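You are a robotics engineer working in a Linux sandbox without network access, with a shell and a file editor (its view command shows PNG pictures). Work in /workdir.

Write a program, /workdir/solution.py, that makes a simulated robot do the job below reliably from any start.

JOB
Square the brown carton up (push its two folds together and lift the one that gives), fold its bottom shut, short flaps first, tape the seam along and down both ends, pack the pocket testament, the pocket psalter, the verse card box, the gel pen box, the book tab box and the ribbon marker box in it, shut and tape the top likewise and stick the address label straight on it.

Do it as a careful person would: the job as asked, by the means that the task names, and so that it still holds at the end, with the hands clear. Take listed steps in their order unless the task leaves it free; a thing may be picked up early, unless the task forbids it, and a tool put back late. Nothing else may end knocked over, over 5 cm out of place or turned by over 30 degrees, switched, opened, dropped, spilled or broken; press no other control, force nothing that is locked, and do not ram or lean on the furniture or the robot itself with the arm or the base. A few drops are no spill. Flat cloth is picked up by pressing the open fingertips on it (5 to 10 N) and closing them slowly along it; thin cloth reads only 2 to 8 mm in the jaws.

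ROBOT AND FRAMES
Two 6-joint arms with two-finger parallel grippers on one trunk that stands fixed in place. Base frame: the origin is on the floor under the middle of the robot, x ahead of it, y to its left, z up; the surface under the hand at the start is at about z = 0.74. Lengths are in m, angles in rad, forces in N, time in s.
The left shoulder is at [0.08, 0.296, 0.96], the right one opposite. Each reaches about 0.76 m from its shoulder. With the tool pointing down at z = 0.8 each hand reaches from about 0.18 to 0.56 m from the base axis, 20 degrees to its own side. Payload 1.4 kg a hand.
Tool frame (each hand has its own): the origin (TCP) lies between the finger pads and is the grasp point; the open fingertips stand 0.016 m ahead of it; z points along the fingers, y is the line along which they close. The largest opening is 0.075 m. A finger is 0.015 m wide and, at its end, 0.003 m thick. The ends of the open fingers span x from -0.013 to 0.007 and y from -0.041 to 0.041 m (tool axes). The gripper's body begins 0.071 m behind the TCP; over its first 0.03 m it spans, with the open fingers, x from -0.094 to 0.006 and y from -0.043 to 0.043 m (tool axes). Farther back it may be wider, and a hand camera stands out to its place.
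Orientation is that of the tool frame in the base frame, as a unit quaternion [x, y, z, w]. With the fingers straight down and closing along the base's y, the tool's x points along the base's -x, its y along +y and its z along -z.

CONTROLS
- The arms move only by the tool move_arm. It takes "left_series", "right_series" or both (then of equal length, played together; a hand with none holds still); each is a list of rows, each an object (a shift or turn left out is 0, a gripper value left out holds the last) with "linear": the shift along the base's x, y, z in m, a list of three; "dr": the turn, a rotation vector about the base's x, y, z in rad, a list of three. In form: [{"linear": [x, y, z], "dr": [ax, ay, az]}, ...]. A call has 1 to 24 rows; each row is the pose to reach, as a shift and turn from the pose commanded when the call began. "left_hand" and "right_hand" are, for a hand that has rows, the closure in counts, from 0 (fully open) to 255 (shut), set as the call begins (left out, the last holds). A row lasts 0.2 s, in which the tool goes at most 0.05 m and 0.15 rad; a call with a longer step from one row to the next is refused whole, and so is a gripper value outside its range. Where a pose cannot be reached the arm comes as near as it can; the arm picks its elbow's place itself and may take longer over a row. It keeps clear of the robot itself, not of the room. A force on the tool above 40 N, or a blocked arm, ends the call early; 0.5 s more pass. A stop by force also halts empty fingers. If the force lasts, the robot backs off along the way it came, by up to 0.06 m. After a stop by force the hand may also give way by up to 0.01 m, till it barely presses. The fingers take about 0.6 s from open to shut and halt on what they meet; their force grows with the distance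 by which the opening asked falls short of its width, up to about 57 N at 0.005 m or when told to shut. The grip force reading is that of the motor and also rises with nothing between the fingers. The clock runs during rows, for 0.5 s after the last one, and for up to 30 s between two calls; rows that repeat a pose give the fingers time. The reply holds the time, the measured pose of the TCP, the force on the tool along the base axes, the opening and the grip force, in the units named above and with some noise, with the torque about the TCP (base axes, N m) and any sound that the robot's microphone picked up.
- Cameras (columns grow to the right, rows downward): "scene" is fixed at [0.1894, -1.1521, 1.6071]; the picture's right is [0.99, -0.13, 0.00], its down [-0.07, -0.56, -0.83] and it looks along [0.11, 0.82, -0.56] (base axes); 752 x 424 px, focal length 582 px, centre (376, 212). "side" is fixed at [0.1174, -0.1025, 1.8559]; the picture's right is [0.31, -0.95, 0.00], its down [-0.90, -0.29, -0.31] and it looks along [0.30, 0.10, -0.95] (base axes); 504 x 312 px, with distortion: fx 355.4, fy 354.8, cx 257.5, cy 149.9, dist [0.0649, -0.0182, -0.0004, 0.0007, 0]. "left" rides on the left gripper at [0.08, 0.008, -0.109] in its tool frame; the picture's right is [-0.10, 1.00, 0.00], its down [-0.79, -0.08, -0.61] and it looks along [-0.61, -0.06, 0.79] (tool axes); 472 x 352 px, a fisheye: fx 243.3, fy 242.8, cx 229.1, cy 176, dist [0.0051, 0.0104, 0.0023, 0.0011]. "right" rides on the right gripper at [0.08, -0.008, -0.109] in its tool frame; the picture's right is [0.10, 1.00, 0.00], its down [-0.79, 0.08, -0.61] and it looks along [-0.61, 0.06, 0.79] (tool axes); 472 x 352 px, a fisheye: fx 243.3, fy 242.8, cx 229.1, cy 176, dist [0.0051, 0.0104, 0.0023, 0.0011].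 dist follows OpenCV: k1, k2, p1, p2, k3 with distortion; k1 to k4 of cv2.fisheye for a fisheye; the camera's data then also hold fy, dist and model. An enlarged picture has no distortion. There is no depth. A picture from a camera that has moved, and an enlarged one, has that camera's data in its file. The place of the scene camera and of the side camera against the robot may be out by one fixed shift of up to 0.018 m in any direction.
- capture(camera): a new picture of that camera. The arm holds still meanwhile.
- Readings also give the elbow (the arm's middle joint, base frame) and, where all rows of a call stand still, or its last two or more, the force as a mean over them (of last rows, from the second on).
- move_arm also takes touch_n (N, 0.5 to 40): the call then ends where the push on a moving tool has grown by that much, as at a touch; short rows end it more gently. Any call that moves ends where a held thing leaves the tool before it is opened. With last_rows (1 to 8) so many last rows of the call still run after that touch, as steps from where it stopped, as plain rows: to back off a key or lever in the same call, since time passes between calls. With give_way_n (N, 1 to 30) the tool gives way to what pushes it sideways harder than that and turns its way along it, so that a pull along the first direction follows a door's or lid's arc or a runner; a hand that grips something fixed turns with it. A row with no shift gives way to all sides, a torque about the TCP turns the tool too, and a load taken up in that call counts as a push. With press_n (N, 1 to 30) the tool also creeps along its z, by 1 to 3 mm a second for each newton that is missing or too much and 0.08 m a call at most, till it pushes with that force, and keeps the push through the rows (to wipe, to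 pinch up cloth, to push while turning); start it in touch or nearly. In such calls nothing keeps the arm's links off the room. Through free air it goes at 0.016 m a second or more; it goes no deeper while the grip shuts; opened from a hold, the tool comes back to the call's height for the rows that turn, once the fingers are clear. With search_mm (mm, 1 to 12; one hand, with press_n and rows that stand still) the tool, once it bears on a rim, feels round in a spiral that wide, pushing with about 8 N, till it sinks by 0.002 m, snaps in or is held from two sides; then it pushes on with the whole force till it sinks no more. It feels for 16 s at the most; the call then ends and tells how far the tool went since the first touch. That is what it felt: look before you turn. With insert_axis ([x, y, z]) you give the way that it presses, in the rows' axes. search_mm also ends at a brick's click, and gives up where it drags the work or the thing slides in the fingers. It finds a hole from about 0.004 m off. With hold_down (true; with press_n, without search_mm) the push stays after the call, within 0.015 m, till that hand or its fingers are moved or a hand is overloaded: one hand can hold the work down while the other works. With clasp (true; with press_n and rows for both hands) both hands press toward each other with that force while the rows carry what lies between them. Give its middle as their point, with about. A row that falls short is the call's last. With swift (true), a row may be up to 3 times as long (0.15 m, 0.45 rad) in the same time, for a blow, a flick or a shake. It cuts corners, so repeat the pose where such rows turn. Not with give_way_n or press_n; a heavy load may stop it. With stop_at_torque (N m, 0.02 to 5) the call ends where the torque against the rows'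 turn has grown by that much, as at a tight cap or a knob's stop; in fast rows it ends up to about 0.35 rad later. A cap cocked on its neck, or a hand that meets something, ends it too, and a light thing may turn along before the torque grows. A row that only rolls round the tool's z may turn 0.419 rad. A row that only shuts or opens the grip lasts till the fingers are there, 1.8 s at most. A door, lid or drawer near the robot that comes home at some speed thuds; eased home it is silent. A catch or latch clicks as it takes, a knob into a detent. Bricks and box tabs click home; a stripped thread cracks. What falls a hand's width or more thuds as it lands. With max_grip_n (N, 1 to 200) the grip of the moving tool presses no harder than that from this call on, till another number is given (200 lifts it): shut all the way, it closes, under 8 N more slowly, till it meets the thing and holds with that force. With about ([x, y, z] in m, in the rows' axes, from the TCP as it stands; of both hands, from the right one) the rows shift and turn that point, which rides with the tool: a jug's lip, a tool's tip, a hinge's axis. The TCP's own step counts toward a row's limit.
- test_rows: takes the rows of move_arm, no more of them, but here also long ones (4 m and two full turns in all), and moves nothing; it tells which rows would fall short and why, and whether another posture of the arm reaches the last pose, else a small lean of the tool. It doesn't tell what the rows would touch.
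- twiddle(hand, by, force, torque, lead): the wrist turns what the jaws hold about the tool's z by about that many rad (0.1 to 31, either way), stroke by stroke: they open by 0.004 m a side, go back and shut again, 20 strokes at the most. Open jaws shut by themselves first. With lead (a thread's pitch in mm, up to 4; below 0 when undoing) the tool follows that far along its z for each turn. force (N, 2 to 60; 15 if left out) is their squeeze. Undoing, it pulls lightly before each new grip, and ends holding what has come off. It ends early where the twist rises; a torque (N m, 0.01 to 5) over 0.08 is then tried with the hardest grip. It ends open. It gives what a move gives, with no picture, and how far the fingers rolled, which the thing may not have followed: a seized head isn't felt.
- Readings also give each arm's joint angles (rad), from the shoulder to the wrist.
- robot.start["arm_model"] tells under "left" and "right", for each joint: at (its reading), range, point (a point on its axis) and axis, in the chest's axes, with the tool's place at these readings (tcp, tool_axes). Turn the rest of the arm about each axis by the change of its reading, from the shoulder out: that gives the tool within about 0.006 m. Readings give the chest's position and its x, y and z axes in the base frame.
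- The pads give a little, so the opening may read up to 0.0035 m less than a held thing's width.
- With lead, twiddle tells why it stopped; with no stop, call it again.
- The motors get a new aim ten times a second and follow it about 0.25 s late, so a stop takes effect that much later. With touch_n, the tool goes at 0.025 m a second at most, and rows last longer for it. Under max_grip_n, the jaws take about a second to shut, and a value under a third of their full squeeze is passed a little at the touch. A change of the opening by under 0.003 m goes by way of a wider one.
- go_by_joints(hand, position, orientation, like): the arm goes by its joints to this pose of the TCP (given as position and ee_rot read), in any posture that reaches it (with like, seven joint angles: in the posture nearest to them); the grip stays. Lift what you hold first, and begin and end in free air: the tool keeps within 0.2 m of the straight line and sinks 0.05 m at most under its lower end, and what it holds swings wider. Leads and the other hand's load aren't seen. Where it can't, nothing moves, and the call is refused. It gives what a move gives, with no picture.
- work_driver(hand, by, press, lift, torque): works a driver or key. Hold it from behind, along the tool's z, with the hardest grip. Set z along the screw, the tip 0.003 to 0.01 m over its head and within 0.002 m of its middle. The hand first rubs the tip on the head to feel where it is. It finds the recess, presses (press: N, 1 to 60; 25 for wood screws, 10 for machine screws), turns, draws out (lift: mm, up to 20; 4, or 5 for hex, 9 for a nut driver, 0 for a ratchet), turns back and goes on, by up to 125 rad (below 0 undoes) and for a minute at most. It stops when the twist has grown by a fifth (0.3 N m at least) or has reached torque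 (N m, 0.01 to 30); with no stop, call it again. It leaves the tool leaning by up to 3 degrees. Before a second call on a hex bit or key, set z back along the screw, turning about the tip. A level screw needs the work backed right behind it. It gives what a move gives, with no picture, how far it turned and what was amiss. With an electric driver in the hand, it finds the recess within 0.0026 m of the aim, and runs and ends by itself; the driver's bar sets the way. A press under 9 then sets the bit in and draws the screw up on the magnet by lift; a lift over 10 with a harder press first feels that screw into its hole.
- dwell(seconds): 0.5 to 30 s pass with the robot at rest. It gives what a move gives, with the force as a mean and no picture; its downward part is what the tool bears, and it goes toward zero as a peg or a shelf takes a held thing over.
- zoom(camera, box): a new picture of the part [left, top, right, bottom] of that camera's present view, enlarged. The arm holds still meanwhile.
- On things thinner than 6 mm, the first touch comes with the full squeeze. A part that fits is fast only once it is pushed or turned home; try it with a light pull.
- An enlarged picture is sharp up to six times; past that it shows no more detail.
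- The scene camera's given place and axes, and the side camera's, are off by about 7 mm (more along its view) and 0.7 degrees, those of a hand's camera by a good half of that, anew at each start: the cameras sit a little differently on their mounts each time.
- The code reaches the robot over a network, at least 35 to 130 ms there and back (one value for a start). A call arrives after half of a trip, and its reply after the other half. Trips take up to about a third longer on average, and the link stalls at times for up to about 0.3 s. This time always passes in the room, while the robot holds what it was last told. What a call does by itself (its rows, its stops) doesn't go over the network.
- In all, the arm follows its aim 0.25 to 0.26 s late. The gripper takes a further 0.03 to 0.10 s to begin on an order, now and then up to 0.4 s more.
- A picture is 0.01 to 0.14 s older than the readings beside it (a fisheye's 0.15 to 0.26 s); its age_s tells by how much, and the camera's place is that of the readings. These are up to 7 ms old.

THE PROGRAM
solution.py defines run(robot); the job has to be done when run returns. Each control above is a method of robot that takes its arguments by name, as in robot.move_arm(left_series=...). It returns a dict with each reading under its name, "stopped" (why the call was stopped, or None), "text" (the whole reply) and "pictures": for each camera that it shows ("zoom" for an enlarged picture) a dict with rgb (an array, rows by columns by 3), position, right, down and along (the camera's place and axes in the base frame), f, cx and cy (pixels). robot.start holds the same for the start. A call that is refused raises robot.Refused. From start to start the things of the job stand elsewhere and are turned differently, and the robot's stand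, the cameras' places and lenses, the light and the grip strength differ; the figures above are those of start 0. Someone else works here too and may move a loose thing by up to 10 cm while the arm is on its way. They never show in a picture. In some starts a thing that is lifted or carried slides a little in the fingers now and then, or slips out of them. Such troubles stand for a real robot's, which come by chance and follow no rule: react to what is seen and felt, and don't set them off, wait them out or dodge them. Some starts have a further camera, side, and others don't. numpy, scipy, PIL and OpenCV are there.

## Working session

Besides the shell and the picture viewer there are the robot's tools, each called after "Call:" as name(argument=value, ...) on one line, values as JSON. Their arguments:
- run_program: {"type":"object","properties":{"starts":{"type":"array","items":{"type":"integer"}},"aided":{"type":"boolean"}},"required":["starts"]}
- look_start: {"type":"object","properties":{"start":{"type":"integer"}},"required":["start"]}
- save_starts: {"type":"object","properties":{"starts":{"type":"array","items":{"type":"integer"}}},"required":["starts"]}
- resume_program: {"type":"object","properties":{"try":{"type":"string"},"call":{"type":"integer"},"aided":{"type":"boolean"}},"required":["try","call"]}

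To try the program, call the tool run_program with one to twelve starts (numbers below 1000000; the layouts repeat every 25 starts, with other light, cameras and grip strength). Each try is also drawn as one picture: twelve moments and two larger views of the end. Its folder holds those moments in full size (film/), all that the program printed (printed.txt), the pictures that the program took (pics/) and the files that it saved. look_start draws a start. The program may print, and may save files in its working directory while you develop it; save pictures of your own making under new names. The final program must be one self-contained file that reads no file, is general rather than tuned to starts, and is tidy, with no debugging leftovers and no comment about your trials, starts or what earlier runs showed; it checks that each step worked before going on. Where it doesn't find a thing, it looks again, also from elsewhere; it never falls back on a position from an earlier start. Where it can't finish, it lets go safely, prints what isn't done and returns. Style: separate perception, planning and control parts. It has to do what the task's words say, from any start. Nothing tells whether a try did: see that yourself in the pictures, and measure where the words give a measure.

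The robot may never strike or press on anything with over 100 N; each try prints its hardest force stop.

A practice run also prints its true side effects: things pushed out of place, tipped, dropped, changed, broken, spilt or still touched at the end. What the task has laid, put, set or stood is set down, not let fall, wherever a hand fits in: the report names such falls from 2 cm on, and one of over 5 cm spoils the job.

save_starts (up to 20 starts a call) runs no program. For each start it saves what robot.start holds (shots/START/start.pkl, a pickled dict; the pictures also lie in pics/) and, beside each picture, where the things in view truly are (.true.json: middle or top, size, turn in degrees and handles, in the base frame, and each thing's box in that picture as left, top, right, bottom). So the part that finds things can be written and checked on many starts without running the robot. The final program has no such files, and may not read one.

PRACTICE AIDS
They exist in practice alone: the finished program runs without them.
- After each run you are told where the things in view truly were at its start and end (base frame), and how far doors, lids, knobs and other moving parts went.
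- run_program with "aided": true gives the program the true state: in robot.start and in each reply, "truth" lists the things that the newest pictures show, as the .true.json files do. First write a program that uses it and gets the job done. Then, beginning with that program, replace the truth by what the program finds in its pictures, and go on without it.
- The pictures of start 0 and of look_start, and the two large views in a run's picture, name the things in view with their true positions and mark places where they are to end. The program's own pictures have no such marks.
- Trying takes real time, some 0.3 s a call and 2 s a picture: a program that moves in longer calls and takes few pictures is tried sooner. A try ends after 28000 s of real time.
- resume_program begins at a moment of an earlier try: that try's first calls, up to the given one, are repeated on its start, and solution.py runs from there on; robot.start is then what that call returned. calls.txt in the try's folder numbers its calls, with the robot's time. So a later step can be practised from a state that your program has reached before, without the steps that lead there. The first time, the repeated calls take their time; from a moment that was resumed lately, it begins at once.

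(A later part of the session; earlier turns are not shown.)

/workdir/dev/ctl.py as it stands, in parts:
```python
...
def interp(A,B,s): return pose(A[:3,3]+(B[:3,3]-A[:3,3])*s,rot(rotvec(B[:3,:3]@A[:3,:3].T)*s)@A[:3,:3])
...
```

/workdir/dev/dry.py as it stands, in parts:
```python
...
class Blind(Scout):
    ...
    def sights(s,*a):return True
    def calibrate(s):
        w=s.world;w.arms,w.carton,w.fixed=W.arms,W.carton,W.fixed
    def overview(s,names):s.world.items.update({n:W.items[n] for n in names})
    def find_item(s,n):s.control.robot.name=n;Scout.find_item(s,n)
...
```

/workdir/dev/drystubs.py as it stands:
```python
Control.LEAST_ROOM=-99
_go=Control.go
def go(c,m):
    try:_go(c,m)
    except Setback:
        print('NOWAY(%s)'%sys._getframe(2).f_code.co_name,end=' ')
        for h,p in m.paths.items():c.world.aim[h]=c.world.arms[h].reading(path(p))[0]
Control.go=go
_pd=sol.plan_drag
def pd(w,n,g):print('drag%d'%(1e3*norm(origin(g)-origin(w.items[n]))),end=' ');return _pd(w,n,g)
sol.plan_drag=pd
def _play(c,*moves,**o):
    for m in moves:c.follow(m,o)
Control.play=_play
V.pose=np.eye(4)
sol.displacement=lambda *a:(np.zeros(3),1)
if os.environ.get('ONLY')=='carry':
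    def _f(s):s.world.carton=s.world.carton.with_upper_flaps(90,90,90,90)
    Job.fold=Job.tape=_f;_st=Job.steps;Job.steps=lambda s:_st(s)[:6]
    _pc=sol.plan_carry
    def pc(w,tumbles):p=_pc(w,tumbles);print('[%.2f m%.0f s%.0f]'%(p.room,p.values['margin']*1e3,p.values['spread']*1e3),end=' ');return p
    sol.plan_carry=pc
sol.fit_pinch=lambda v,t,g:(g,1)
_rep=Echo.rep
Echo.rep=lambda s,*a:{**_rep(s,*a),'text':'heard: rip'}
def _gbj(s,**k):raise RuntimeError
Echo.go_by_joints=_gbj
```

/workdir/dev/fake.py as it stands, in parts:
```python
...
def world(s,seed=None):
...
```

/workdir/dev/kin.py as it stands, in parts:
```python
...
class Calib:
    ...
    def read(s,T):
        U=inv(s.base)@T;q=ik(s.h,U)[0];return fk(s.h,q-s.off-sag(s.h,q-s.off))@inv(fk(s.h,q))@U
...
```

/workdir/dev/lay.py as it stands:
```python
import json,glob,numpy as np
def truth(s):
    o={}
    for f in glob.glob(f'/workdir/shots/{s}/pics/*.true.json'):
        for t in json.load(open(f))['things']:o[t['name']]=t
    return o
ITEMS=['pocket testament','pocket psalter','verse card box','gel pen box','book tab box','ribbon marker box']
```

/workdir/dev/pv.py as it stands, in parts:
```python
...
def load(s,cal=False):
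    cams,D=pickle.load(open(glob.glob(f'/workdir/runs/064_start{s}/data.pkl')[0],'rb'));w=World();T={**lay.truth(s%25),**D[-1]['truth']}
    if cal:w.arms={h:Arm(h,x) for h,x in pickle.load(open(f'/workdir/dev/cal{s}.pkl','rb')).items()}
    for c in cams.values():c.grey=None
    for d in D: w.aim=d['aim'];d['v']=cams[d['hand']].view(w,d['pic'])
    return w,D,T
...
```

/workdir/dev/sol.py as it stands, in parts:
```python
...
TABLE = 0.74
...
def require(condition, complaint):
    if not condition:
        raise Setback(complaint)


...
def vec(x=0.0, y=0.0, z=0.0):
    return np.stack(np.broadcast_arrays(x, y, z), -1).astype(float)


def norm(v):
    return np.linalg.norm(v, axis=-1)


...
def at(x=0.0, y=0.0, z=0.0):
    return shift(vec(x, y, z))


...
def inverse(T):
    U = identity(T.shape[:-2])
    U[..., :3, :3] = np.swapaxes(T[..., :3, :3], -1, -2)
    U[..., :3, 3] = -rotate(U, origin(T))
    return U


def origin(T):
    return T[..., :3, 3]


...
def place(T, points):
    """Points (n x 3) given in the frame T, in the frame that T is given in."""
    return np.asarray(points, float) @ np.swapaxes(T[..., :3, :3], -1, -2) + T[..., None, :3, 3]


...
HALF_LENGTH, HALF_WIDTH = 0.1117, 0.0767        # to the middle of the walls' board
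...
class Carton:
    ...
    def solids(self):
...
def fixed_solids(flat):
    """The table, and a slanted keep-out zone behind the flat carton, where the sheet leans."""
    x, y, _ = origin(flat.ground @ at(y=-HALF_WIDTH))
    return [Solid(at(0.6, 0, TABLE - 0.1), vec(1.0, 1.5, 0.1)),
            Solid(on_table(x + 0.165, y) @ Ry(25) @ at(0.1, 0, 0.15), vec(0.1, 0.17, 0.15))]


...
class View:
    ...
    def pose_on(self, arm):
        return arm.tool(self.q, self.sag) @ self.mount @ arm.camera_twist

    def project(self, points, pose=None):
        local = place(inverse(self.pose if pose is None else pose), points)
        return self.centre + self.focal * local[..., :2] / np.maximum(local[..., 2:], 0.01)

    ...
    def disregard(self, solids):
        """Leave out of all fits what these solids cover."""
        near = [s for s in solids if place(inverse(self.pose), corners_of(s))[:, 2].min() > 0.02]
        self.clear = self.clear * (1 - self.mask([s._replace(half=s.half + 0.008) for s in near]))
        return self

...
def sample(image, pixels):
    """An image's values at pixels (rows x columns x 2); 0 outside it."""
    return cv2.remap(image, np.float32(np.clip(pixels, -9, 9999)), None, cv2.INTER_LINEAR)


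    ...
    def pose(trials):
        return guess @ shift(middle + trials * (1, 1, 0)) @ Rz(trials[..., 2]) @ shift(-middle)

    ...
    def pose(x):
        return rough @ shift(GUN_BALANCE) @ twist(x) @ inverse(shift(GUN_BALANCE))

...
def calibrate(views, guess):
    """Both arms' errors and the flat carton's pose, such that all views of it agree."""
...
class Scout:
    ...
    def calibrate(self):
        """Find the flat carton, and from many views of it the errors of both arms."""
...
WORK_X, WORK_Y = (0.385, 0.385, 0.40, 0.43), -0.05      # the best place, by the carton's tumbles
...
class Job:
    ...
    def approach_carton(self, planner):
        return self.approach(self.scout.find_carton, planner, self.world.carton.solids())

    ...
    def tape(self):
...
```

```bash
cd /workdir
W=110 tools/sum 099; tools/lg 447 099 'step 4 ' 'FAIL' | tail -48 | cut -c1-140
```

```text
426 step 18 call 697 1531s cpu 115 end
428 step 18 call 704 1571s cpu 119 end
430 step 18 call 734 1612s cpu 127 end
  x8: pack the goods: the gel pen box is no longer where it was
431 step 18 call 733 1614s cpu 127 end
434 step 18 call 697 1576s cpu 117 end
436 step 18 call 728 1571s cpu 110 end
  x7: pack the goods: stopped in row 2 (left hand): the held thing left the tool; the commanded pose is now the meas
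  x7: pack the goods: the pocket testament is not to be seen in the carton
439 step 18 call 726 1596s cpu 134 end
  x14: the right hand has missed its contact
  x14: tape the top: no tape is seen on: seam
  x14: there is no room for the hands
440 step 18 call 734 1572s cpu 115 end
  x7: pack the goods: stopped in row 9 (left hand): the held thing left the tool; the commanded pose is now the meas
  x7: pack the goods: the pocket testament is not to be seen in the carton
442 step 18 call 744 1703s cpu 134 end
444 step 18 call 692 1526s cpu 107 end
447 step 4 call 167 349s cpu 21 tape the bottom
  x4: the right hand has missed its contact
  x3   4: tape the bottom: the carton is not to be seen
  x4: FAIL gave up
  x3   4: put the tape gun back: the carton is not to be seen
449 step 16 call 719 1500s cpu 116 lay the label on
  x8: pack the goods: the gel pen box is no longer where it was
  x10: pack the goods: the book tab box is not to be seen in the carton
  x10: pack the goods: not to be seen: book tab box
  x14: tape the top: stopped in row 12 (right hand): the force on the tool passed its limit at 45 N (the readings are
  x3   16: lay the label on: there is no room for the hands
  x16: FAIL gave up
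 #202 tack.near r:e[-5 -5 -17] F[3 -1 -1] ROLL[4 -1 61] t44 d[-10 6 -3]T92 | c[.301,-.06,.861] y-93.0 t88 fb=86
 #203 tack.touch r:e[0 2 1] F[2 -1 4] ROLL[6 0 12] t45 d[-10 6 -2]T93 R | c[.303,-.06,.861] y-93.0 t88
 #204 tack.press r:e[13 13 32] F[1 1 11] ROLL[5 -1 6] t45 d[-10 8 2]T93 | c[.303,-.06,.861] y-93.0 t88
 #205 tack.roll 0 r:e[13 14 34] F[1 -1 11] ROLL[5 4 4] t46 d[-10 8 4]T93 | c[.303,-.06,.861] y-93.0 t88
 #206 tack.roll 1 r:e[9 14 28] F[0 3 3] ROLL[7 -27 6] t47 d[-10 10 2]T94 R | c[.303,-.06,.861] y-93.0 t88
 #207 tack.roll 2 r:e[4 14 21] F[0 3 2] ROLL[7 -65 6] t46 d[-10 10 1]T94 R | c[.303,-.06,.861] y-93.0 t88
 #208 tack.roll 3 r:e[0 17 16] F[0 4 2] ROLL[7 -99 6] t46 d[-9 10 2]T94 R | c[.303,-.06,.861] y-93.0 t88
 #209 tack.over r:e[3 -8 -9] F[-2 5 -8] ROLL[8 -141 6] t56 d[-10 8 -3]T91 R | c[.306,-.06,.862] y-93.0 t88
 #210 tack.hover l:e[2 0 -5] F[1 0 -3] ROLL[8 -141 6] t56 d[-9 8 -3]T91 | c[.303,-.057,.861] y-93.0 t88
 plan strip_end 1.16 .1s lean=55 depth=.03 tilt=57 
 #213 strip_end.round r:e[3 -8 -8] F[1 -1 -1] l:e[0 0 2] F[-1 1 2] ROLL[6 -141 -22] t56 d[-10 7 -3]T91 | c[.303,-.057,.861] y-93.0 t88
 #214 strip_end.near r:e[5 -11 -9] F[1 -6 -3] l:e[0 1 2] F[3 2 0] ROLL[10 -135 -26] t55 d[-9 5 -4]T90 | c[.305,-.061,.861] y-92.0 t88
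 #215 strip_end.meet r:e[10 -18 -11] F[2 -7 -2] l:e[0 2 0] F[-2 3 0] ROLL[11 -133 -24] t55 d[-10 4 -5]T90 | c[.305,-.061,.861] y-91.0 t88
 #216 strip_end.set r:e[14 -24 -16] F[1 1 -7] l:e[0 3 -3] F[-1 5 -1] ROLL[1 -132 -14] t57 d[-12 4 -8]T93 | c[.304,-.062,.861] y-92.0 t88
 #217 strip_end.press r:e[19 -31 -21] F[1 -5 -6] l:e[0 4 -5] F[4 7 -2] ROLL[1 -129 -11] t57 d[-12 2 -10]T93 | c[.304,-.062,.861] y-92.0 t88
 #218 strip_end.down r:e[19 -31 -16] F[0 -6 -1] l:e[0 4 -5] F[4 7 -1] ROLL[2 -128 -51] t56 d[-12 2 -10]T91 | c[.304,-.062,.861] y-92.0 t88
 #219 strip_end.cut r:e[10 -26 -8] F[-2 -6 -7] l:e[1 3 -2] F[2 4 2] ROLL[12 -134 -48] t31 d[-8 2 -7]T90 S | c[.307,-.062,.861] y-91.0 t88
 #220 strip_end.off r:e[-2 -6 -7] F[-3 3 -8] l:e[0 -1 1] F[2 1 0] ROLL[8 -174 -47] t34 d[-8 5 -5]T92 | c[.302,-.056,.861] y-93.0 t88
 #221 strip_end.up r:e[1 -8 -7] F[-2 4 -9] ROLL[9 -166 31] t44 d[-9 6 -5]T92 | c[.302,-.056,.861] y-93.0 t88
 plan show_gun 3.35 .0s y=-.27 z=.03 tilt=40 
 *229 carton 386,-49,-3 t1 w88 91/91/84/84 true 2,0,-1 t1 w88 89/90/91/90 q .90 .84 .90 .89 .90 .80 2s
 plan show_gun 3.06 .0s y=-.04 z=.095 tilt=40 
 *236 hold 146 -4 -5 true [6. -2. -1.] tilt 89/92 yaw 90/92.0 q .73@6 .70@3 .79 0s
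 plan show_gun 3.72 .0s y=-.27 z=.03 tilt=40 
 plan strip -.64 8.2s hold_y=.08 hold_yaw=-55.3 hold_lean=73 tilt=13 run_tilt=45.1 crest:r.joint[1]=-.64[56 39 -75 82 43 46]
 *240 stayed True q .67@4 0s
 #241 strip.hold l:e[32 -29 58] F[-1 2 18] ROLL[8 -276 29] t39 d[-6 2 0]T91 | c[.3,-.058,.86] y-93.0 t87
 #243 strip.near r:e[-7 -7 -11] F[2 4 1] ROLL[4 144 -42] t13 d[-9 3 -1]T91 | c[.299,-.058,.86] y-93.0 t87
 #244 strip.meet r:e[-4 9 -6] F[2 9 1] ROLL[7 110 -47] t11 d[-10 7 -1]T91 | c[.298,-.059,.86] y-93.0 t86
 #245 strip.set r:e[-6 0 -9] F[2 1 -4] ROLL[0 12 -54] t-1 d[-9 6 -1]T92 RS | c[.197,-.134,.759] y-9.0 t43 lt=-6
the right hand has missed its contact
 #247 None r:e[-6 0 -9] F[1 2 -3] w=.0219 ROLL[0 12 -54] t-1 d[-8 7 -1]T92 TT | c[.269,-.315,.111] y-68.0 t62
 plan show_gun 3.72 .0s y=-.27 z=.03 tilt=40 
 plan show_gun 3.72 .0s y=-.27 z=.03 tilt=40 
 ?268 carton 386,-49,-3 t1 w88 90/90/90/90 true -42,196,-25 t1 w88 90/90/90/90 q .08 .09 .08 .12 .10 .09 .05 .05 .09 .07 .06 .08 .06 .08 .06
tape the bottom: the carton is not to be seen
 #270 None r:e[0 -10 -9] F[0 1 -4] w=.0219 ROLL[6 -274 29] t39 d[-6 2 0]T91 | c[.349,-.284,.126] y-69.0 t90
 plan show_gun 3.72 .0s y=-.27 z=.03 tilt=40 
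 plan show_gun 3.72 .0s y=-.27 z=.03 tilt=40 
 ?288 carton 386,-49,-3 t1 w88 90/90/90/90 true -42,196,-25 t1 w88 90/90/90/90 q .13 .13 .11 .10 .12 .15 .11 .10 .12 .10 .08 .05 .10 .10 .10
tape the bottom: the carton is not to be seen
 #290 None r:e[0 -10 -9] F[1 0 -4] w=.0219 ROLL[6 -274 29] t39 d[-6 2 0]T91 | c[.349,-.284,.126] y-69.0 t90
 plan show_gun 3.72 .0s y=-.27 z=.03 tilt=40 
 plan show_gun 3.72 .0s y=-.27 z=.03 tilt=40 
 ?308 carton 386,-49,-3 t1 w88 90/90/90/90 true -42,196,-25 t1 w88 90/90/90/90 q .12 .13 .13 .13 .14 .14 .05 .10 .05 .08 .12 .07 .17 .10 .15
tape the bottom: the carton is not to be seen
 #310 None r:e[0 -10 -9] F[0 0 -4] w=.0219 ROLL[6 -275 29] t39 d[-6 2 -1]T91 | c[.349,-.284,.126] y-69.0 t90
FAIL gave up
```

```bash
cd /workdir; for d in runs/094_start* runs/099_start*; do s=${d##*start}; r=${d#runs/}; r=${r%%_*}; tools/lg $s $r 'step 4 ' 'step 5 ' | grep -E "#.* (tack.hold|strip.(hold|meet|set|up|crest))" | sed -E 's/.*(hold|meet|set|up|crest) .:e\[([^]]*)\].*ROLL\[([^]]*)\].*\| c\[([^]]*)\] y([-0-9.]+) t([0-9]+).*/\1|\2|\3|\4|\5|\6/' | awk -F'|' -v s=$s 'BEGIN{printf "%s ",s}{split($3,a," ");if($1=="hold")printf "h[%s]y%d t%s ",$2,$5,$6; else printf "%s:%s y%d t%s ",substr($1,1,1),a[2],$5,$6}END{print ""}' | cut -c1-150; done; tools/v 3 460 'v0[123]*' 447 099
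```

```text
400 h[10 -20 19]y-87 t90 h[32 -28 60]y-84 t90 m:117 y-83 t90 s:111 y-84 t90 u:109 y-84 t90 c:95 y-84 t90 
401 
402 h[11 -22 23]y-89 t90 h[33 -31 65]y-87 t90 m:118 y-87 t90 s:112 y-87 t90 u:111 y-87 t90 c:96 y-87 t90 
404 h[12 -19 19]y-87 t90 h[35 -22 55]y-85 t90 m:116 y-85 t90 s:109 y-85 t90 u:105 y-85 t90 c:94 y-85 t90 
407 h[11 -21 21]y-89 t90 h[34 -28 62]y-86 t90 m:119 y-86 t90 s:112 y-86 t90 u:111 y-86 t90 c:96 y-86 t90 
408 h[13 -22 22]y-87 t90 h[36 -26 59]y-85 t90 m:116 y-85 t90 s:109 y-85 t90 u:108 y-85 t90 c:93 y-85 t90 
411 h[13 -20 21]y-84 t90 h[36 -25 60]y-84 t90 m:119 y-84 t90 s:113 y-84 t90 u:112 y-84 t90 c:93 y-84 t90 
413 h[11 -19 21]y-86 t90 h[35 -20 54]y-83 t90 m:115 y-83 t90 s:108 y-83 t90 u:107 y-83 t90 c:95 y-83 t90 
415 
416 h[7 -20 20]y-91 t88 h[32 -29 59]y-9 t88 m:118 y-9 t88 s:100 y-9 t88 u:96 y-9 t88 c:88 y-9 t88 
418 h[11 -21 22]y-9 t90 h[34 -33 65]y-88 t90 m:121 y-88 t90 s:116 y-88 t90 u:113 y-88 t90 c:97 y-88 t90 
421 h[9 -20 18]y-88 t90 h[34 -21 54]y-86 t90 m:116 y-86 t90 s:110 y-86 t90 u:109 y-86 t90 c:94 y-86 t90 
426 h[11 -19 19]y-86 t90 h[35 -19 53]y-83 t90 m:119 y-83 t90 s:113 y-83 t90 u:112 y-83 t90 c:96 y-83 t90 
428 h[11 -21 20]y-92 t90 h[33 -28 56]y-91 t90 m:117 y-91 t90 s:112 y-91 t90 u:110 y-91 t90 c:95 y-91 t90 
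430 h[11 -21 22]y-89 t90 h[34 -30 63]y-86 t90 m:116 y-86 t90 s:109 y-86 t90 u:108 y-86 t90 c:94 y-86 t90 
431 h[8 -20 19]y-92 t90 h[31 -27 56]y-93 t90 m:116 y-93 t90 s:109 y-93 t90 u:108 y-93 t90 c:93 y-93 t90 
434 h[13 -22 23]y-86 t90 h[35 -31 64]y-85 t90 m:119 y-85 t90 s:113 y-85 t90 u:112 y-85 t90 c:96 y-85 t90 
436 h[11 -20 20]y-86 t90 h[34 -23 58]y-83 t90 m:118 y-83 t90 s:113 y-83 t90 u:112 y-83 t90 c:95 y-83 t90 
439 h[9 -20 20]y-89 t90 h[33 -27 58]y-88 t90 m:116 y-88 t90 s:110 y-88 t90 u:108 y-88 t90 c:92 y-88 t90 
440 h[12 -20 22]y-85 t90 h[34 -21 55]y-85 t90 m:123 y-85 t90 s:118 y-85 t90 u:117 y-85 t90 c:97 y-85 t90 
442 h[5 -18 17]y-9 t90 h[30 -19 50]y-87 t90 m:115 y-87 t90 s:109 y-87 t90 u:108 y-87 t90 c:93 y-87 t90 
444 h[11 -20 21]y-89 t90 h[34 -28 62]y-86 t90 m:116 y-86 t90 s:110 y-86 t90 u:108 y-87 t90 c:94 y-87 t90 
447 h[7 -19 22]y-93 t88 h[32 -29 58]y-93 t87 m:110 y-93 t86 s:12 y-9 t43 
449 h[12 -21 21]y-9 t90 h[36 -32 64]y-89 t90 m:117 y-89 t90 s:110 y-89 t90 u:109 y-89 t90 c:94 y-89 t90 
```

View /workdir/view/a.png

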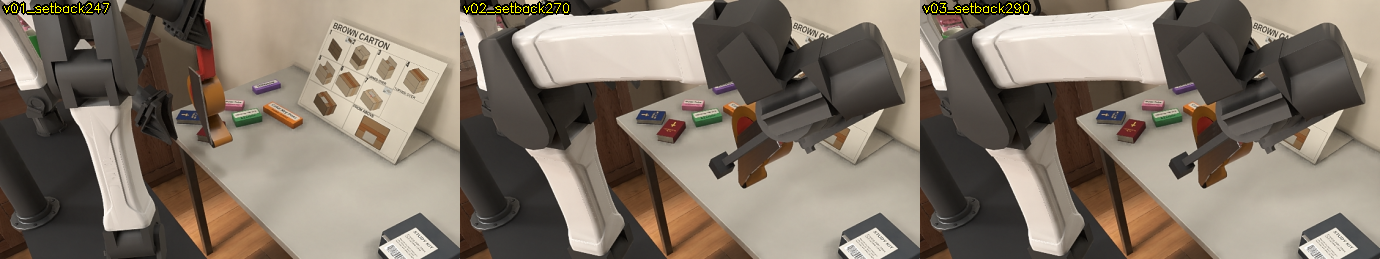

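```bash
cd /workdir; ls shots | tr '\n' ' '; ls shots/22 shots/22/pics; cat src/40_perception.py
```

```text
0 1 10 11 12 13 14 15 16 17 18 19 2 20 21 22 23 24 3 4 5 6 7 8 9 shots/22:
pics
start.pkl

shots/22/pics:
000_left.json
000_left.png
000_left.true.json
000_right.json
000_right.png
000_right.true.json
000_scene.json
000_scene.png
000_scene.true.json
000_side.json
000_side.png
000_side.true.json
# ======================================================================================
# Perception
# ======================================================================================

def tool_reading(reply, hand):
    T = shift(reply[f"{hand}_position"])
    T[:3, :3] = Rotation.from_quat(reply[f"{hand}_ee_rot"]).as_matrix()
    return T


def camera_reading(picture):
    T = shift(picture["position"])
    axes = np.column_stack([picture["right"], picture["down"], picture["along"]])
    T[:3, :3] = Rotation.from_matrix(axes).as_matrix()
    return T


class Camera:
    """A hand's camera. Only its enlarged pictures are used, since they have no distortion."""

    def __init__(self, start, hand):
        picture = start["pictures"][hand]
        self.hand = hand
        self.mount = inverse(tool_reading(start, hand)) @ camera_reading(picture)
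        self.focal, self.centre = picture["f"], np.array([picture["cx"], picture["cy"]])
        self.size = np.array(picture["rgb"].shape[1::-1])
        self.grey = None

    def box(self, world, target, radius):
        """The part of the fisheye's view that shows a ball round the target."""
        x, y, z = spot = place(inverse(world.tool(self.hand) @ self.mount), [target])[0]
        middle = self.centre + self.focal * np.arctan2(np.hypot(x, y), z) * unit(spot[:2])
        middle = np.clip(middle, 20, self.size - 20)
        half = self.focal * np.arctan2(radius, norm(spot))
        return np.clip([middle - half, middle + half], 0, self.size).astype(int).ravel().tolist()

    def view(self, world, picture):
        view = View(world, self, picture)
        self.grey = view.grey
        return view


def grey_of(chroma, light, guess):
    """The colour cast: the chroma of the table, which is bluer than all the card and wood."""
    samples = chroma[light > np.median(light)][::7]
    if guess is None:
        warmth = samples.sum(1)
        guess = np.median(samples[warmth < np.percentile(warmth, 40)], 0)
    for reach in (0.15, 0.1, 0.07, 0.05):
        near = samples[norm(samples - guess) < reach]
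        guess = near.mean(0) if len(near) > 200 else guess
    return guess


# Hue (degrees) and saturation ranges in the plane of log(red / green) and log(green / blue).
COLOURS = {"card": (47, 75, 0.2, 3.0), "tape": (50, 75, 0.55, 3.0), "red": (-12, 22, 0.4, 3.0),
           "orange": (46, 66, 0.6, 3.0), "maroon": (-19, 12, 0.4, 3.0), "pink": (-46, -19, 0.22, 0.8),
           "purple": (-90, -52, 0.26, 3.0), "blue": (-135, -95, 0.3, 3.0), "green": (120, 180, 0.25, 3.0)}


class View:
    """A picture: from where it was taken, its colours, and where the robot hides things in it."""

    def __init__(self, world, camera, picture):
        arm = world.arms[camera.hand]
        self.hand, self.mount = camera.hand, camera.mount
        self.q = arm.solve(camera_reading(picture) @ inverse(camera.mount))[0]
        self.sag = arm.sag(self.q)
        self.pose = self.pose_on(arm)
        self.focal, self.centre = picture["f"], np.array([picture["cx"], picture["cy"]]) - 0.5
        self.rgb = cv2.GaussianBlur(picture["rgb"].astype(np.float32), (0, 0), 0.8)
        chroma, light = -np.diff(np.log(self.rgb + 4), axis=-1), self.rgb.mean(-1)
        self.grey = grey_of(chroma, light, camera.grey)
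        self.chroma = chroma - self.grey
        self.rgb *= np.exp(np.cumsum(np.r_[0, self.grey])).astype(np.float32)
        self.light = light / np.median(light[(norm(self.chroma) < 0.1) & (light > np.median(light))])
        self.clear = 1 - self.robot_mask(world)
        self.shades = {}

    def pose_on(self, arm):
        return arm.tool(self.q, self.sag) @ self.mount @ arm.camera_twist

    def project(self, points, pose=None):
        local = place(inverse(self.pose if pose is None else pose), points)
        return self.centre + self.focal * local[..., :2] / np.maximum(local[..., 2:], 0.01)

    def blank(self):
        return np.zeros(self.rgb.shape[:2], np.float32)

    def mask(self, solids):
        mask = self.blank()
        for solid in solids:
            hull = cv2.convexHull(np.int32(16 * self.project(corners_of(solid))))
            cv2.fillConvexPoly(mask, hull, 1.0, shift=4)
        return mask

    def disregard(self, solids):
        """Leave out of all fits what these solids cover."""
        near = [s for s in solids if place(inverse(self.pose), corners_of(s))[:, 2].min() > 0.02]
        self.clear = self.clear * (1 - self.mask([s._replace(half=s.half + 0.008) for s in near]))
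        return self

    def robot_mask(self, world):
        rows, columns = np.indices(self.rgb.shape[:2])
        rays = vec(columns - self.centre[0], rows - self.centre[1], self.focal) @ self.pose[:3, :3].T
        rim = corners_of(STAND[0])[-1] - origin(self.pose)
        mask = np.float32(rays[..., 0] * rim[2] > rays[..., 2] * rim[0])
        for hand, arm in world.arms.items():
            own = hand == self.hand
            q = self.q if own else arm.solve(world.aim[hand])[0]
            balls = arm.balls(q + arm.sag(q), world.opening[hand])
            radii = BALL_RADIUS + (0.004 if own else 0.01)
            ahead = place(inverse(self.pose), balls)[:, 2] > radii + 0.015
            for link, finger in set(zip(BALL_LINK[ahead], BALL_FINGER[ahead])):
                part = ahead & (BALL_LINK == link) & (BALL_FINGER == finger)
                skin = balls[part, None] + radii[part, None, None] * unit(UNIT_DRUM[::3] * (1, 1, 0.4))
                cv2.fillConvexPoly(mask, cv2.convexHull(np.int32(self.project(skin.reshape(-1, 3)))), 1.0)
        return mask

    def shade(self, colour):
        """1 where the picture has that colour, else 0."""
        if colour not in self.shades:
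            self.shades[colour] = np.float32(self.coloured(colour))
        return self.shades[colour]

    def coloured(self, colour):
        saturation = norm(self.chroma)
        if colour == "white":
            paper = np.uint8((saturation < 0.15) & (self.light > 0.75))
            return cv2.morphologyEx(paper, cv2.MORPH_CLOSE, np.ones((7, 7)))
        if colour == "slate":
            return (saturation < 0.25) & (self.light < 0.6)
        first, last, least, most = COLOURS[colour]
        hue = np.degrees(np.arctan2(self.chroma[..., 1], self.chroma[..., 0]))
        beyond = np.abs((hue - (first + last) / 2 + 180) % 360 - 180) - (last - first) / 2
        strong = (beyond < 0) & (saturation > least) & (saturation < most)
        tinged = (beyond < 18) & (saturation > 0.12)
        return cover_print(strong, tinged) if any(colour in item for item in ITEMS.values()) else strong


def cover_print(strong, tinged):
    """The patches of strong colour, with their thin pale margins and the print that these enclose."""
    broad = cv2.dilate(cv2.erode(np.uint8(tinged & ~strong), np.ones((7, 7))), np.ones((13, 13)))
    patches = cv2.connectedComponents(np.uint8(strong | (tinged & (broad == 0))))[1]
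    found = np.uint8(np.isin(patches, patches[strong]))
    for patch in cv2.findContours(found, cv2.RETR_EXTERNAL, cv2.CHAIN_APPROX_SIMPLE)[0]:
        cv2.fillConvexPoly(found, cv2.convexHull(patch), 1)
    return found


def sample(image, pixels):
    """An image's values at pixels (rows x columns x 2); 0 outside it."""
    return cv2.remap(image, np.float32(np.clip(pixels, -9, 9999)), None, cv2.INTER_LINEAR)
```

```bash
cd /workdir; tools/py - <<'E'
import pickle,json
from sol import *
from fake import world
tiles=[]
for n in range(25):
    st=pickle.load(open(f'shots/{n}/start.pkl','rb'));p=st['pictures']['scene'];w=world(n)
    cx,cy,_=origin(w.carton.ground@at(y=-.071))
    X,Y=np.meshgrid(np.arange(0.0,.56,.002),np.arange(.2,-.56,-.004)+cy)
    P=np.stack([X,Y,0*X+.74],-1)-p['position']
    z=P@p['along'];u=p['cx']+p['f']*(P@p['right'])/z;v=p['cy']+p['f']*(P@p['down'])/z
    im=cv2.remap(p['rgb'],np.float32(u),np.float32(v),cv2.INTER_LINEAR)[:,:,::-1].copy()
    k=int((cx-.19)/.002);im[::6,k]=(0,255,0)
    cv2.putText(im,f'{n} x={cx:.3f}',(2,14),0,.5,(0,255,255),1);tiles.append(im)
cv2.imwrite('view/a.png',np.vstack([np.hstack(tiles[i:i+5]) for i in range(0,25,5)]))
E
```

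```text
(no output)
```

View /workdir/view/a.png

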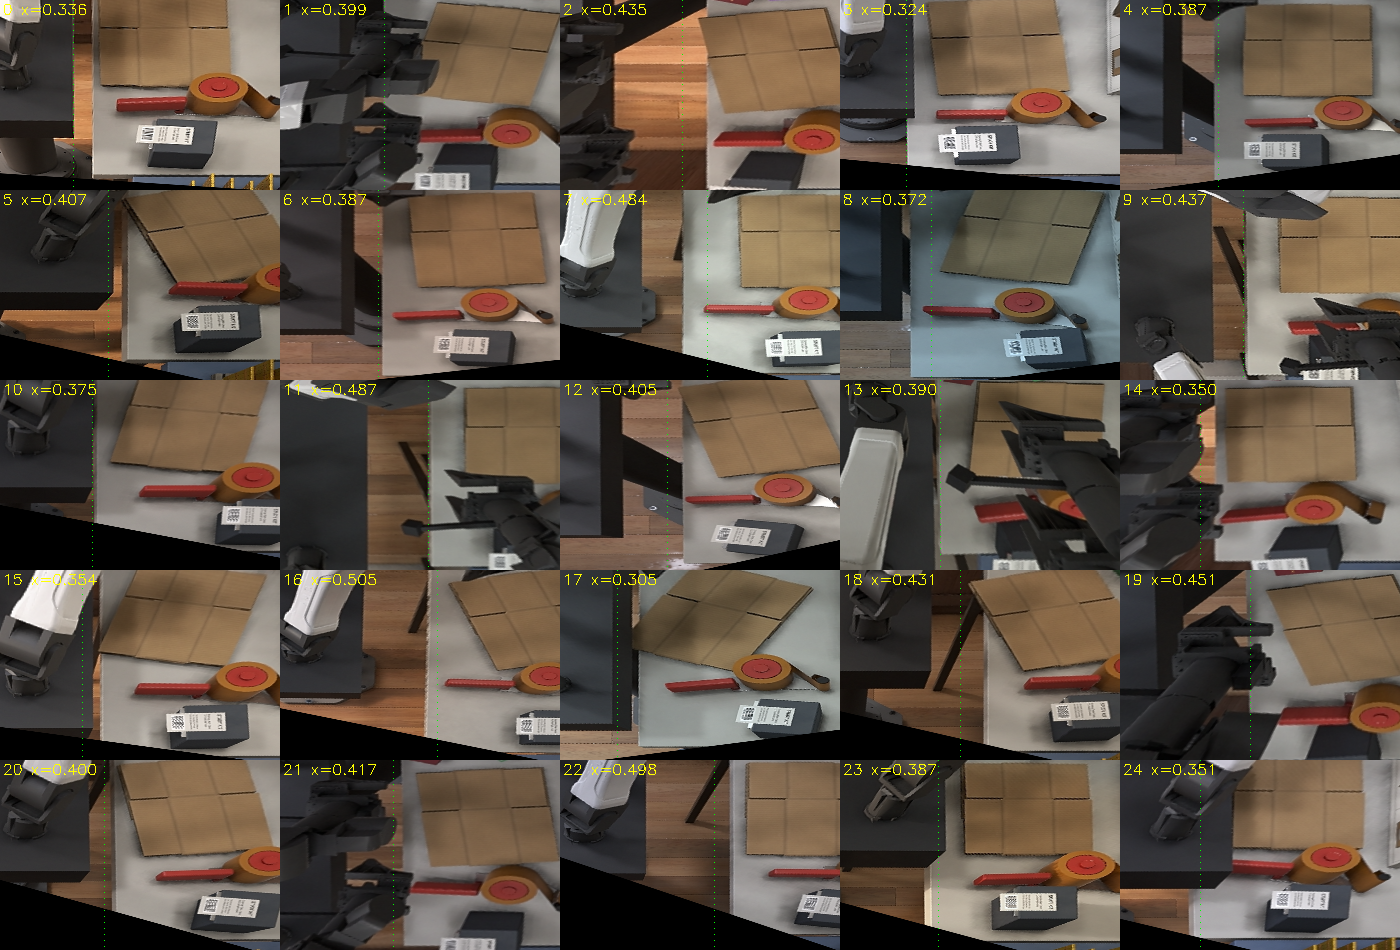

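```bash
cd /workdir
sed -n '78,133p' dev/rig.py | cut -c1-250; ls runs/099_start447 | grep see | head -5
```

```text
Q=[]
def spy(name,show):
    f=getattr(sol,name)
    def g(*a,**k):r=f(*a,**k);Q.append(show(r));return r
    setattr(sol,name,g)
spy('refine',lambda r:'%.2f'%r[1]+('@%.0f'%(1e3*norm(r[0])) if len(r[0])==2 else ''));spy('calibrate',lambda r:'%d views min %.2f med %.2f'%(len(r[2]),r[2].min(),np.median(r[2])));spy('taped_shares',lambda r:fmt({k[0]:v for k,v in r.items()}))
class Eyes(Scout):
    pics=[];depth=0;unsettled=()
    def glance(s,h,X,r):
        c=s.cameras[h];p=s.control.zoom(h,c.box(s.world,X,r));s.pics.append(dict(pic=p,cam=pickle.dumps(c),world=pickle.dumps(s.world)));return c.view(s.world,p)
    def compare(s,name,a,r):
        w=s.world;R=s.control.robot;T=R.truth;j=JOB[0]
        if name=='calibrate':
            if not w.carton:return
            if T:j.S=np.eye(4);j.S=w.carton.ground@inverse(true_carton(T,0).ground)
            return err(w.carton.ground,np.eye(4))+' J '+str(np.degrees([a.errors[3:6] for a in w.arms.values()]).round().astype(int).ravel())
        S=getattr(j,'S',np.eye(4));P=lambda n,yaw=90:S@shift(T[n]['centre'])@Rz(T[n]['yaw']+yaw)
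        if name=='find_carton':
            o=f"{err(w.carton.ground,np.eye(4))} {cs(w.carton)}"
            if T:
                t=T['brown carton'];k=[c.tumbles for c in a or[w.carton] if (abs(t['tilt']-90)<30)==c.tumbles%2];c=true_carton(T,(k or[w.carton.tumbles])[0]);o+=f" true {err(w.carton.ground,c.ground)} {cs(c)}"
                if OPT.get('lean') and(r is None or c.tumbles!=w.carton.tumbles or norm(origin(c.ground)-origin(w.carton.ground))>.008 or abs(c.wall-w.carton.wall)>6 or c.tumbles%2 and np.abs(np.subtract(c.upper_flaps,w.carton.upper_flaps)).max()>25)
                    w.carton=c;o+=' LEANED'
            return o
        if name=='find_gun':return 'tilt %.0f/%s home '%(np.degrees(np.arccos(min(1,w.gun[2,2]))),T.get('red tape gun',{}).get('tilt'))+err(w.gun,w.gun if w.gun_home is None else w.gun_home)+(' true '+err(w.gun,P('red tape gun',0)@at(.1415,-.0505)) i
        if name=='find_hold':
            G=s.control.tool('right')@inverse(gun_grip(*w.hold));t=R.seen.get('red tape gun')
            return '%.0f %.0f %.0f'%tuple(w.hold*(1,1e3,1e3))+(f" true {((origin(G@at(-.1415,.0505))-origin(P('red tape gun')))*1e3).round()} tilt {np.degrees(np.arccos(abs(G[2,2]))):.0f}/{t['tilt']} yaw {heading(G):.0f}/{t['yaw']}" if t else '')
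        if name=='find_label':return err(w.feeder,P('address label')) if 'address label' in T else ''
        if name=='overview':return ' '.join(err(g,P(n),180) for n,g in w.items.items() if n in T)
        if name=='find_item':OPT['item']=a[0];return err(w.items[a[0]],np.eye(4),180)+(' true '+err(w.items[a[0]],P(a[0]),180) if a[0] in T else '')
        if name=='find_packed':return str(r)+(' '+err(w.packed[a[0]],Rz(90),180)+(' true '+err(w.carton.ground@w.packed[a[0]],P(a[0]),180) if a[0] in T else '') if r else '')
        if name=='sights':return str(r)+(' true '+err(w.items[a[0]],P(a[0]),180) if a[0] in T else '')
        if name=='label_on_carton':return None if r is None else err(inverse(w.carton.mouth)@r,Rz(90))
        if name=='find_pinch':return str(a[0][0].round())+' -> '+str(None if r is None else (r*(1,1e3,1e3)).round(1))
        return r
def logged(name):
    def g(s,*a,**k):
        r=e=None;t=time.process_time();n=len(s.pics);before=pickle.dumps(s.world);del Q[:]
        try:r=getattr(Scout,name)(s,*a,**k)
        except Setback as x:e=x
        R=s.control.robot;o=s.compare(name,a,r);j=JOB[0]
        print(f'  {"?" if e else "*"}{R.n} {name} {o} q',*Q,f'{time.process_time()-t:.0f}s');del Q[:]
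        if s.pics[n:]:pickle.dump(dict(pics=s.pics[n:],args=a,truth=R.truth,S=getattr(j,'S',None),before=before,after=pickle.dumps(s.world),reply={k:v for k,v in s.control.reply.items() if k!='pictures'}),open(f'see_{R.n:04d}_{name}.pkl','wb'))
        del s.pics[n:]
        if OPT.get('lean'):
            if name in('stayed','sees_packed'):return True
            if name=='bare_parts':return set()
            if name=='find_carton' and e:return []
        if e:raise e
        return r
    setattr(Eyes,name,g)
for n in('calibrate','stayed','find_carton','bare_parts','find_gun','find_hold','find_label','find_pinch','label_on_carton','overview','find_item','sights','find_packed'):logged(n)
class Dev(Job):
    k=0
    def __init__(s,robot):sol.Scout=lambda c:0;Job.__init__(s,robot);s.scout=Eyes.__new__(Eyes);s.scout.control,s.scout.world=s.control,s.world
see_0063_calibrate.pkl
see_0066_find_gun.pkl
see_0069_find_label.pkl
see_0076_overview.pkl
see_0082_stayed.pkl
```

```bash
cd /workdir; grep -n "^def " src/42_fitting.py | tr '\n' ' '; grep -n "def calibrate" -A32 src/42_fitting.py | tail -34; cat > dev/edge.py <<'E'
import pickle,glob,sys
from sol import *
def table_edge(views, flat):
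    x, y, _ = origin(flat.ground @ at(y=-HALF_WIDTH))
    xs = x - np.arange(0.12, 0.3, 0.002)
    points, votes = vec(xs[:, None], y + np.linspace(-0.17, 0.17, 50), TABLE), 0
    for view in views:
        grey = np.where((norm(view.chroma) < 0.15) & (view.light > 0.55), 1, -1)
        seen = sample(np.float32(grey * view.disregard(flat.solids()).clear), view.project(points))
        votes = votes + seen.sum(1) * (view.pose[0, 3] > xs - 0.03)
    return xs[np.argmax(np.cumsum(votes))],votes
done=set()
for d in sorted(glob.glob('runs/09[49]_start*'),key=lambda d:int(d.split('start')[1])%25):
    D=pickle.load(open(glob.glob(d+'/see_*calibrate.pkl')[0],'rb'));W=pickle.loads(D['after']);V=[]
    for p in D['pics'][2:]:
        w=pickle.loads(p['world']);v=pickle.loads(p['cam']).view(w,p['pic']);v.pose=v.pose_on(W.arms[v.hand]);V.append(v)
    e,votes=table_edge(V,W.carton);k=np.argmax(np.cumsum(votes));S=D['S'];g=origin(W.carton.ground)
    print(int(d.split('start')[1])%25,'%.3f true frame %.3f'%(e,e-(g-place(inverse(S),[g])[0])[0]),votes[max(k-4,0):k+7:2].astype(int))
E
tools/py dev/edge.py
```

```text
1:def search(views, model, guess, reach, spin): 43:def all_corners(solids): 47:def outline(view, solids, colour): 72:def find_edges(view, solids, reach): 96:def misfit(view, edges, corners, pose=None): 100:def refine(views, model, spread, reaches=(12, 6, 4)): 115:def displacement(views, solids): 121:def nudged(pose, x): 125:def locate(views, model, guess, reach, spin): 132:def coverage(views, solids): 143:def agreement(views, solids): 147:def fit_carton(views, guess, reach): 160:def fit_hold(views, tool, guess): 171:def fit_pinch(views, tool, guess): 182:def fit_leaning_gun(views, rough): 197:def taped_shares(views, carton): 219:def flat_solids(ground): 226:def settle(views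, ground): 236:def calibrate(views, guess): 236:def calibrate(views, guess):
237-    """Both arms' errors and the flat carton's pose, such that all views of it agree."""
238-    spread = np.r_[Arm.ERROR_SPREAD, Arm.ERROR_SPREAD, 0.1, 0.1, 20]
239-
240-    def unpack(x):
241-        return {"left": Arm("left", x[:18]), "right": Arm("right", x[18:36])}, nudged(guess, x[36:])
242-
243-    def residuals(x):
244-        arms, ground = unpack(x)
245-        corners = all_corners(flat_solids(ground))
246-        misfits = np.concatenate([misfit(view, found, corners, view.pose_on(arms[view.hand]))
247-                                  for view, found in zip(views, edges)])
248-        return np.r_[0.3 * misfits / (1 + (4 * misfits / reach) ** 2) ** 0.4, x / spread]
249-
250-    x = np.zeros(len(spread))
251-    grounds = [settle([view], guess) for view in views]
252-    for reach in (25, 14, 7, 4, 3):
253-        edges = [find_edges(view, flat_solids(ground), reach) for view, ground in zip(views, grounds)]
254-        x = least_squares(residuals, x, x_scale=spread, max_nfev=8).x
255-        arms, ground = unpack(x)
256-        grounds = [ground] * len(views)
257-        for view in views:
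258-            view.pose = view.pose_on(arms[view.hand])
259-    corners = all_corners(flat_solids(ground))
260-    qualities = [(np.abs(misfit(view, found, corners)) < 2).sum() / max(found.sought, 25)
261-                 for view, found in zip(views, edges)]
262-    return arms, ground, np.array(qualities)
0 0.187 true frame 0.199 [   0    3   24 -157 -329 -356]
1 0.194 true frame 0.200 [ 361  318  198 -342 -338 -319]
1 0.192 true frame 0.200 [ 291  268  183 -258 -284 -273]
2 0.290 true frame 0.301 [ 127  154   60 -206 -242 -281]
3 0.158 true frame 0.152 [ 275  176   59 -295 -367 -355]
4 0.195 true frame 0.202 [ 321  301  184 -400 -421 -401]
5 0.249 true frame 0.251 [ 232  231  228 -344 -376 -409]
6 0.205 true frame 0.200 [ 368  347   39 -455 -461 -491]
7 0.248 true frame 0.248 [ 205  194   27 -211 -213 -203]
8 0.159 true frame 0.151 [ 307  268   82 -128 -233 -246]
9 0.247 true frame 0.249 [ 373  366  119 -348 -360 -374]
11 0.281 true frame 0.299 [ 434  437  275 -285 -329 -350]
11 0.280 true frame 0.299 [ 516  495  472 -350 -407 -394]
13 0.206 true frame 0.197 [ 500  441  129 -379 -443 -445]
14 0.186 true frame 0.199 [ 142  177   61 -393 -479 -510]
15 0.192 true frame 0.199 [ 226  262  154 -331 -352 -406]
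15 0.193 true frame 0.200 [ 125  130  166 -304 -356 -376]
16 0.311 true frame 0.298 [ 435  407   74 -391 -382 -367]
17 0.139 true frame 0.153 [ 111   68   28 -157 -241 -266]
18 0.294 true frame 0.298 [ 131  146   55 -155 -174 -194]
19 0.252 true frame 0.251 [ 320  284  166 -403 -394 -353]
21 0.247 true frame 0.250 [ 321  303   58 -438 -435 -438]
22 0.354 true frame 0.349 [ 355  388   67 -438 -502 -496]
24 0.156 true frame 0.153 [ 380  335   42 -357 -400 -391]
```

```bash
cd /workdir; cat >> src/42_fitting.py <<'E'


def table_edge(views, flat):
    """The x up to which the table reaches toward the robot, in the views that look over its edge."""
    x, y, _ = origin(flat.ground @ at(y=-HALF_WIDTH))
    xs = x - np.arange(0.12, 0.3, 0.002)
    points, votes = vec(xs[:, None], y + np.linspace(-0.17, 0.17, 50), TABLE), 0
    for view in views:
        grey = np.where((norm(view.chroma) < 0.15) & (view.light > 0.55), 1, -1)
        seen = sample(np.float32(grey * view.disregard(flat.solids()).clear), view.project(points))
        votes = votes + seen.sum(1) * (view.pose[0, 3] > xs - 0.03)
    return xs[np.argmax(np.cumsum(votes))]
E
tools/ed <<'E'
sub('30','''    zone: tuple = None ''','''    table_edge: float = None                        # its x, on the robot's side
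    zone: tuple = None ''')
sub('45','''        world.fixed = fixed_solids(world.carton)
''','''        world.fixed, world.table_edge = fixed_solids(world.carton), table_edge(views, world.carton)
''')
sub('45','(min(x - 0.06, 0.37), x + 0.06','(world.table_edge + 0.1, x + 0.06')
cut('52','''    y = np.clip(np.clip(WORK_Y''','''def destination''','''    best_y = WORK_Y - 0.7 * max(x[0] - WORK_X[tumbles], 0)
    y = np.clip(np.clip(best_y, *world.zone[2:]) + (0, 0.015, 0.03) * slack, *world.zone[2:])
    return dict(x=x, y=y, yaw=np.interp(y[0], [-0.12, -0.05, 0.03], [1, 4, 8.5]) + 3 * slack)


''')
sub('52','''def at_work_place(''','''def stands_firm(world):
    """Whether the carton keeps off the table's edge, over which a push would tip it."""
    return place(world.carton.ground, vec(-HALF_WIDTH, [-0.085, 0.085]))[:, 0].min() > world.table_edge


def at_work_place(''')
sub('52','''    return np.all(np.abs(now - np.clip(now, ranges[:, 1], ranges[:, 2])) / leeway < (0.018, 0.025, 5))''','''    astray = np.abs(now - np.clip(now, ranges[:, 1], ranges[:, 2]))
    return stands_firm(world) and np.all(astray / leeway < (0.018, 0.025, 5))''')
sub('70','''        plan, moves = self.approach_carton(planner)
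''','''        plan, moves = self.approach_carton(planner)
        require(stands_firm(world), "the carton stands over the table's edge")
''')
E
sed -n '27,29p' dev/dry.py; python3 - <<'E'
s=open('/workdir/dev/dry.py').read()
s=s.replace("    def calibrate(s):\n","    def calibrate(s):\n        s.world.table_edge={2:.3,11:.3,16:.3,18:.3,22:.35}.get(int(sys.argv[1]),.2)\n")
open('/workdir/dev/dry.py','w').write(s)
E
cat tools/dryall; (LIM=0.35 tools/dryall 2 11 16 18 22 > /tmp/dry.txt 2>&1 &); DROP='gun|label' W=170 tools/lg 449 099 'step 8 ' 'step 11' | grep -v "plan pick" | sed 's/ c\[.*t90//' | head -64
```

```text
    def calibrate(s):
        w=s.world;w.arms,w.carton,w.fixed=W.arms,W.carton,W.fixed
    def overview(s,names):s.world.items.update({n:W.items[n] for n in names})
#!/bin/bash
# dryall N...: dry runs on two processors
/workdir/tools/build; echo "$@" | xargs -n1 -P2 sh -c 'OMP_NUM_THREADS=1 OPENBLAS_NUM_THREADS=1 python3 /workdir/dev/dry.py $0 2>&1 | tail -n 3' | sort -n | cut -c1-${W:-300}
== step 8 call 374 823s cpu 75 pack the goods
 *377 item 477,241,90 true -2,-2,1 q .90 0s
 *380 sights False true -93,20,14 q .00 0s
pack the goods: the gel pen box is no longer where it was
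 *390 carton 412,-35,3 t3 w88 0/-1/2/-6 true 1,2,0 t3 w89 1/-1/1/-0 q .73 1s
 *396 packed True -15,-60,34 true -171,-317,51 q 0s
== step 9 call 396 856s cpu 76 pack the goods
 *399 item 606,321,-11 true -2,-1,1 q .98 0s
 *402 sights True true -4,2,1 q .47 0s
 #404 pick.lower l:e[4 0 5] F[0 0 3] | box[.607,.318,.75] y78.0 t0
 #405 None l:e[0 -1 0] F[0 -1 0] w=.0351 | box[.607,.316,.75] y78.0 t0
 plan stow -.34 2.1s y=-.0493 lean=6.72 entry_x=.0276 entry_y=0 entry_lean=2.68 land:l.work[0]=-.34(finger/packed)
 #408 stow.enter l:e[-1 1 2] F[1 0 2] | box[.443,-.09,.786] y3.0 t6
 #409 stow.land l:e[-1 0 3] F[0 1 5] | box[.444,-.091,.76] y3.0 t6
 #410 None l:e[-1 0 2] F[0 1 3] w=.0429 | box[.444,-.091,.757] y3.0 t0
 #411 stow.free l:e[1 1 2] F[-7 7 -4] | box[.444,-.091,.757] y3.0 t0
 *413 packed True 39,-48,-8 true 7,8,-8 q 0s
 *419 carton 412,-38,4 t3 w89 0/-1/5/-3 true 0,0,0 t3 w89 1/-1/1/-0 q .73 1s
== step 10 call 419 900s cpu 80 pack the goods
 *422 item 410,302,-78 true -4,0,1 q 1.00 0s
 *425 sights True true -2,4,1 q .90 0s
 #427 pick.lower l:e[-1 1 0] F[-2 -1 2] | box[.412,.3,.75] y11.0 t0
 #428 None l:e[0 1 0] F[1 0 0] w=.0397 | box[.411,.3,.75] y12.0 t0
 plan stow -.32 2.0s y=-.0621 lean=1.9 entry_x=.0156 entry_y=.00738 entry_lean=2.32 land:l.work[0]=-.32(finger/packed)
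 #431 stow.enter l:e[-2 0 2] F[-4 6 2] | box[.442,-.105,.81] y3.0 t10
 #432 stow.land l:e[-2 1 1] F[-2 1 3] | box[.443,-.105,.781] y3.0 t10
 #433 None l:e[-1 1 1] F[0 0 2] w=.0467 | box[.444,-.105,.777] y3.0 t0
 #434 stow.free l:e[0 1 2] F[-8 7 -5] | box[.444,-.105,.777] y3.0 t0
 *436 packed False q 0s
pack the goods: the book tab box is not to be seen in the carton
 *448 carton 411,-35,3 t3 w85 0/-1/5/-3 true 0,4,0 t3 w89 1/-1/1/-2 q .71 1s
 *454 packed False q 0s
 ?469 overview 0,-1,0 0,2,0 -51,314,-90 q .00 .00 1s
 ?469 item 396,212,4 true -51,314,-90 q 1s
pack the goods: not to be seen: book tab box
 *480 carton 411,-38,4 t3 w87 0/-1/5/-3 true 0,0,0 t3 w89 1/-1/1/-2 q .71 1s
 *486 packed True 33,-60,0 true 0,6,0 q 0s
== step 11 call 486 998s cpu 85 pack the goods
```

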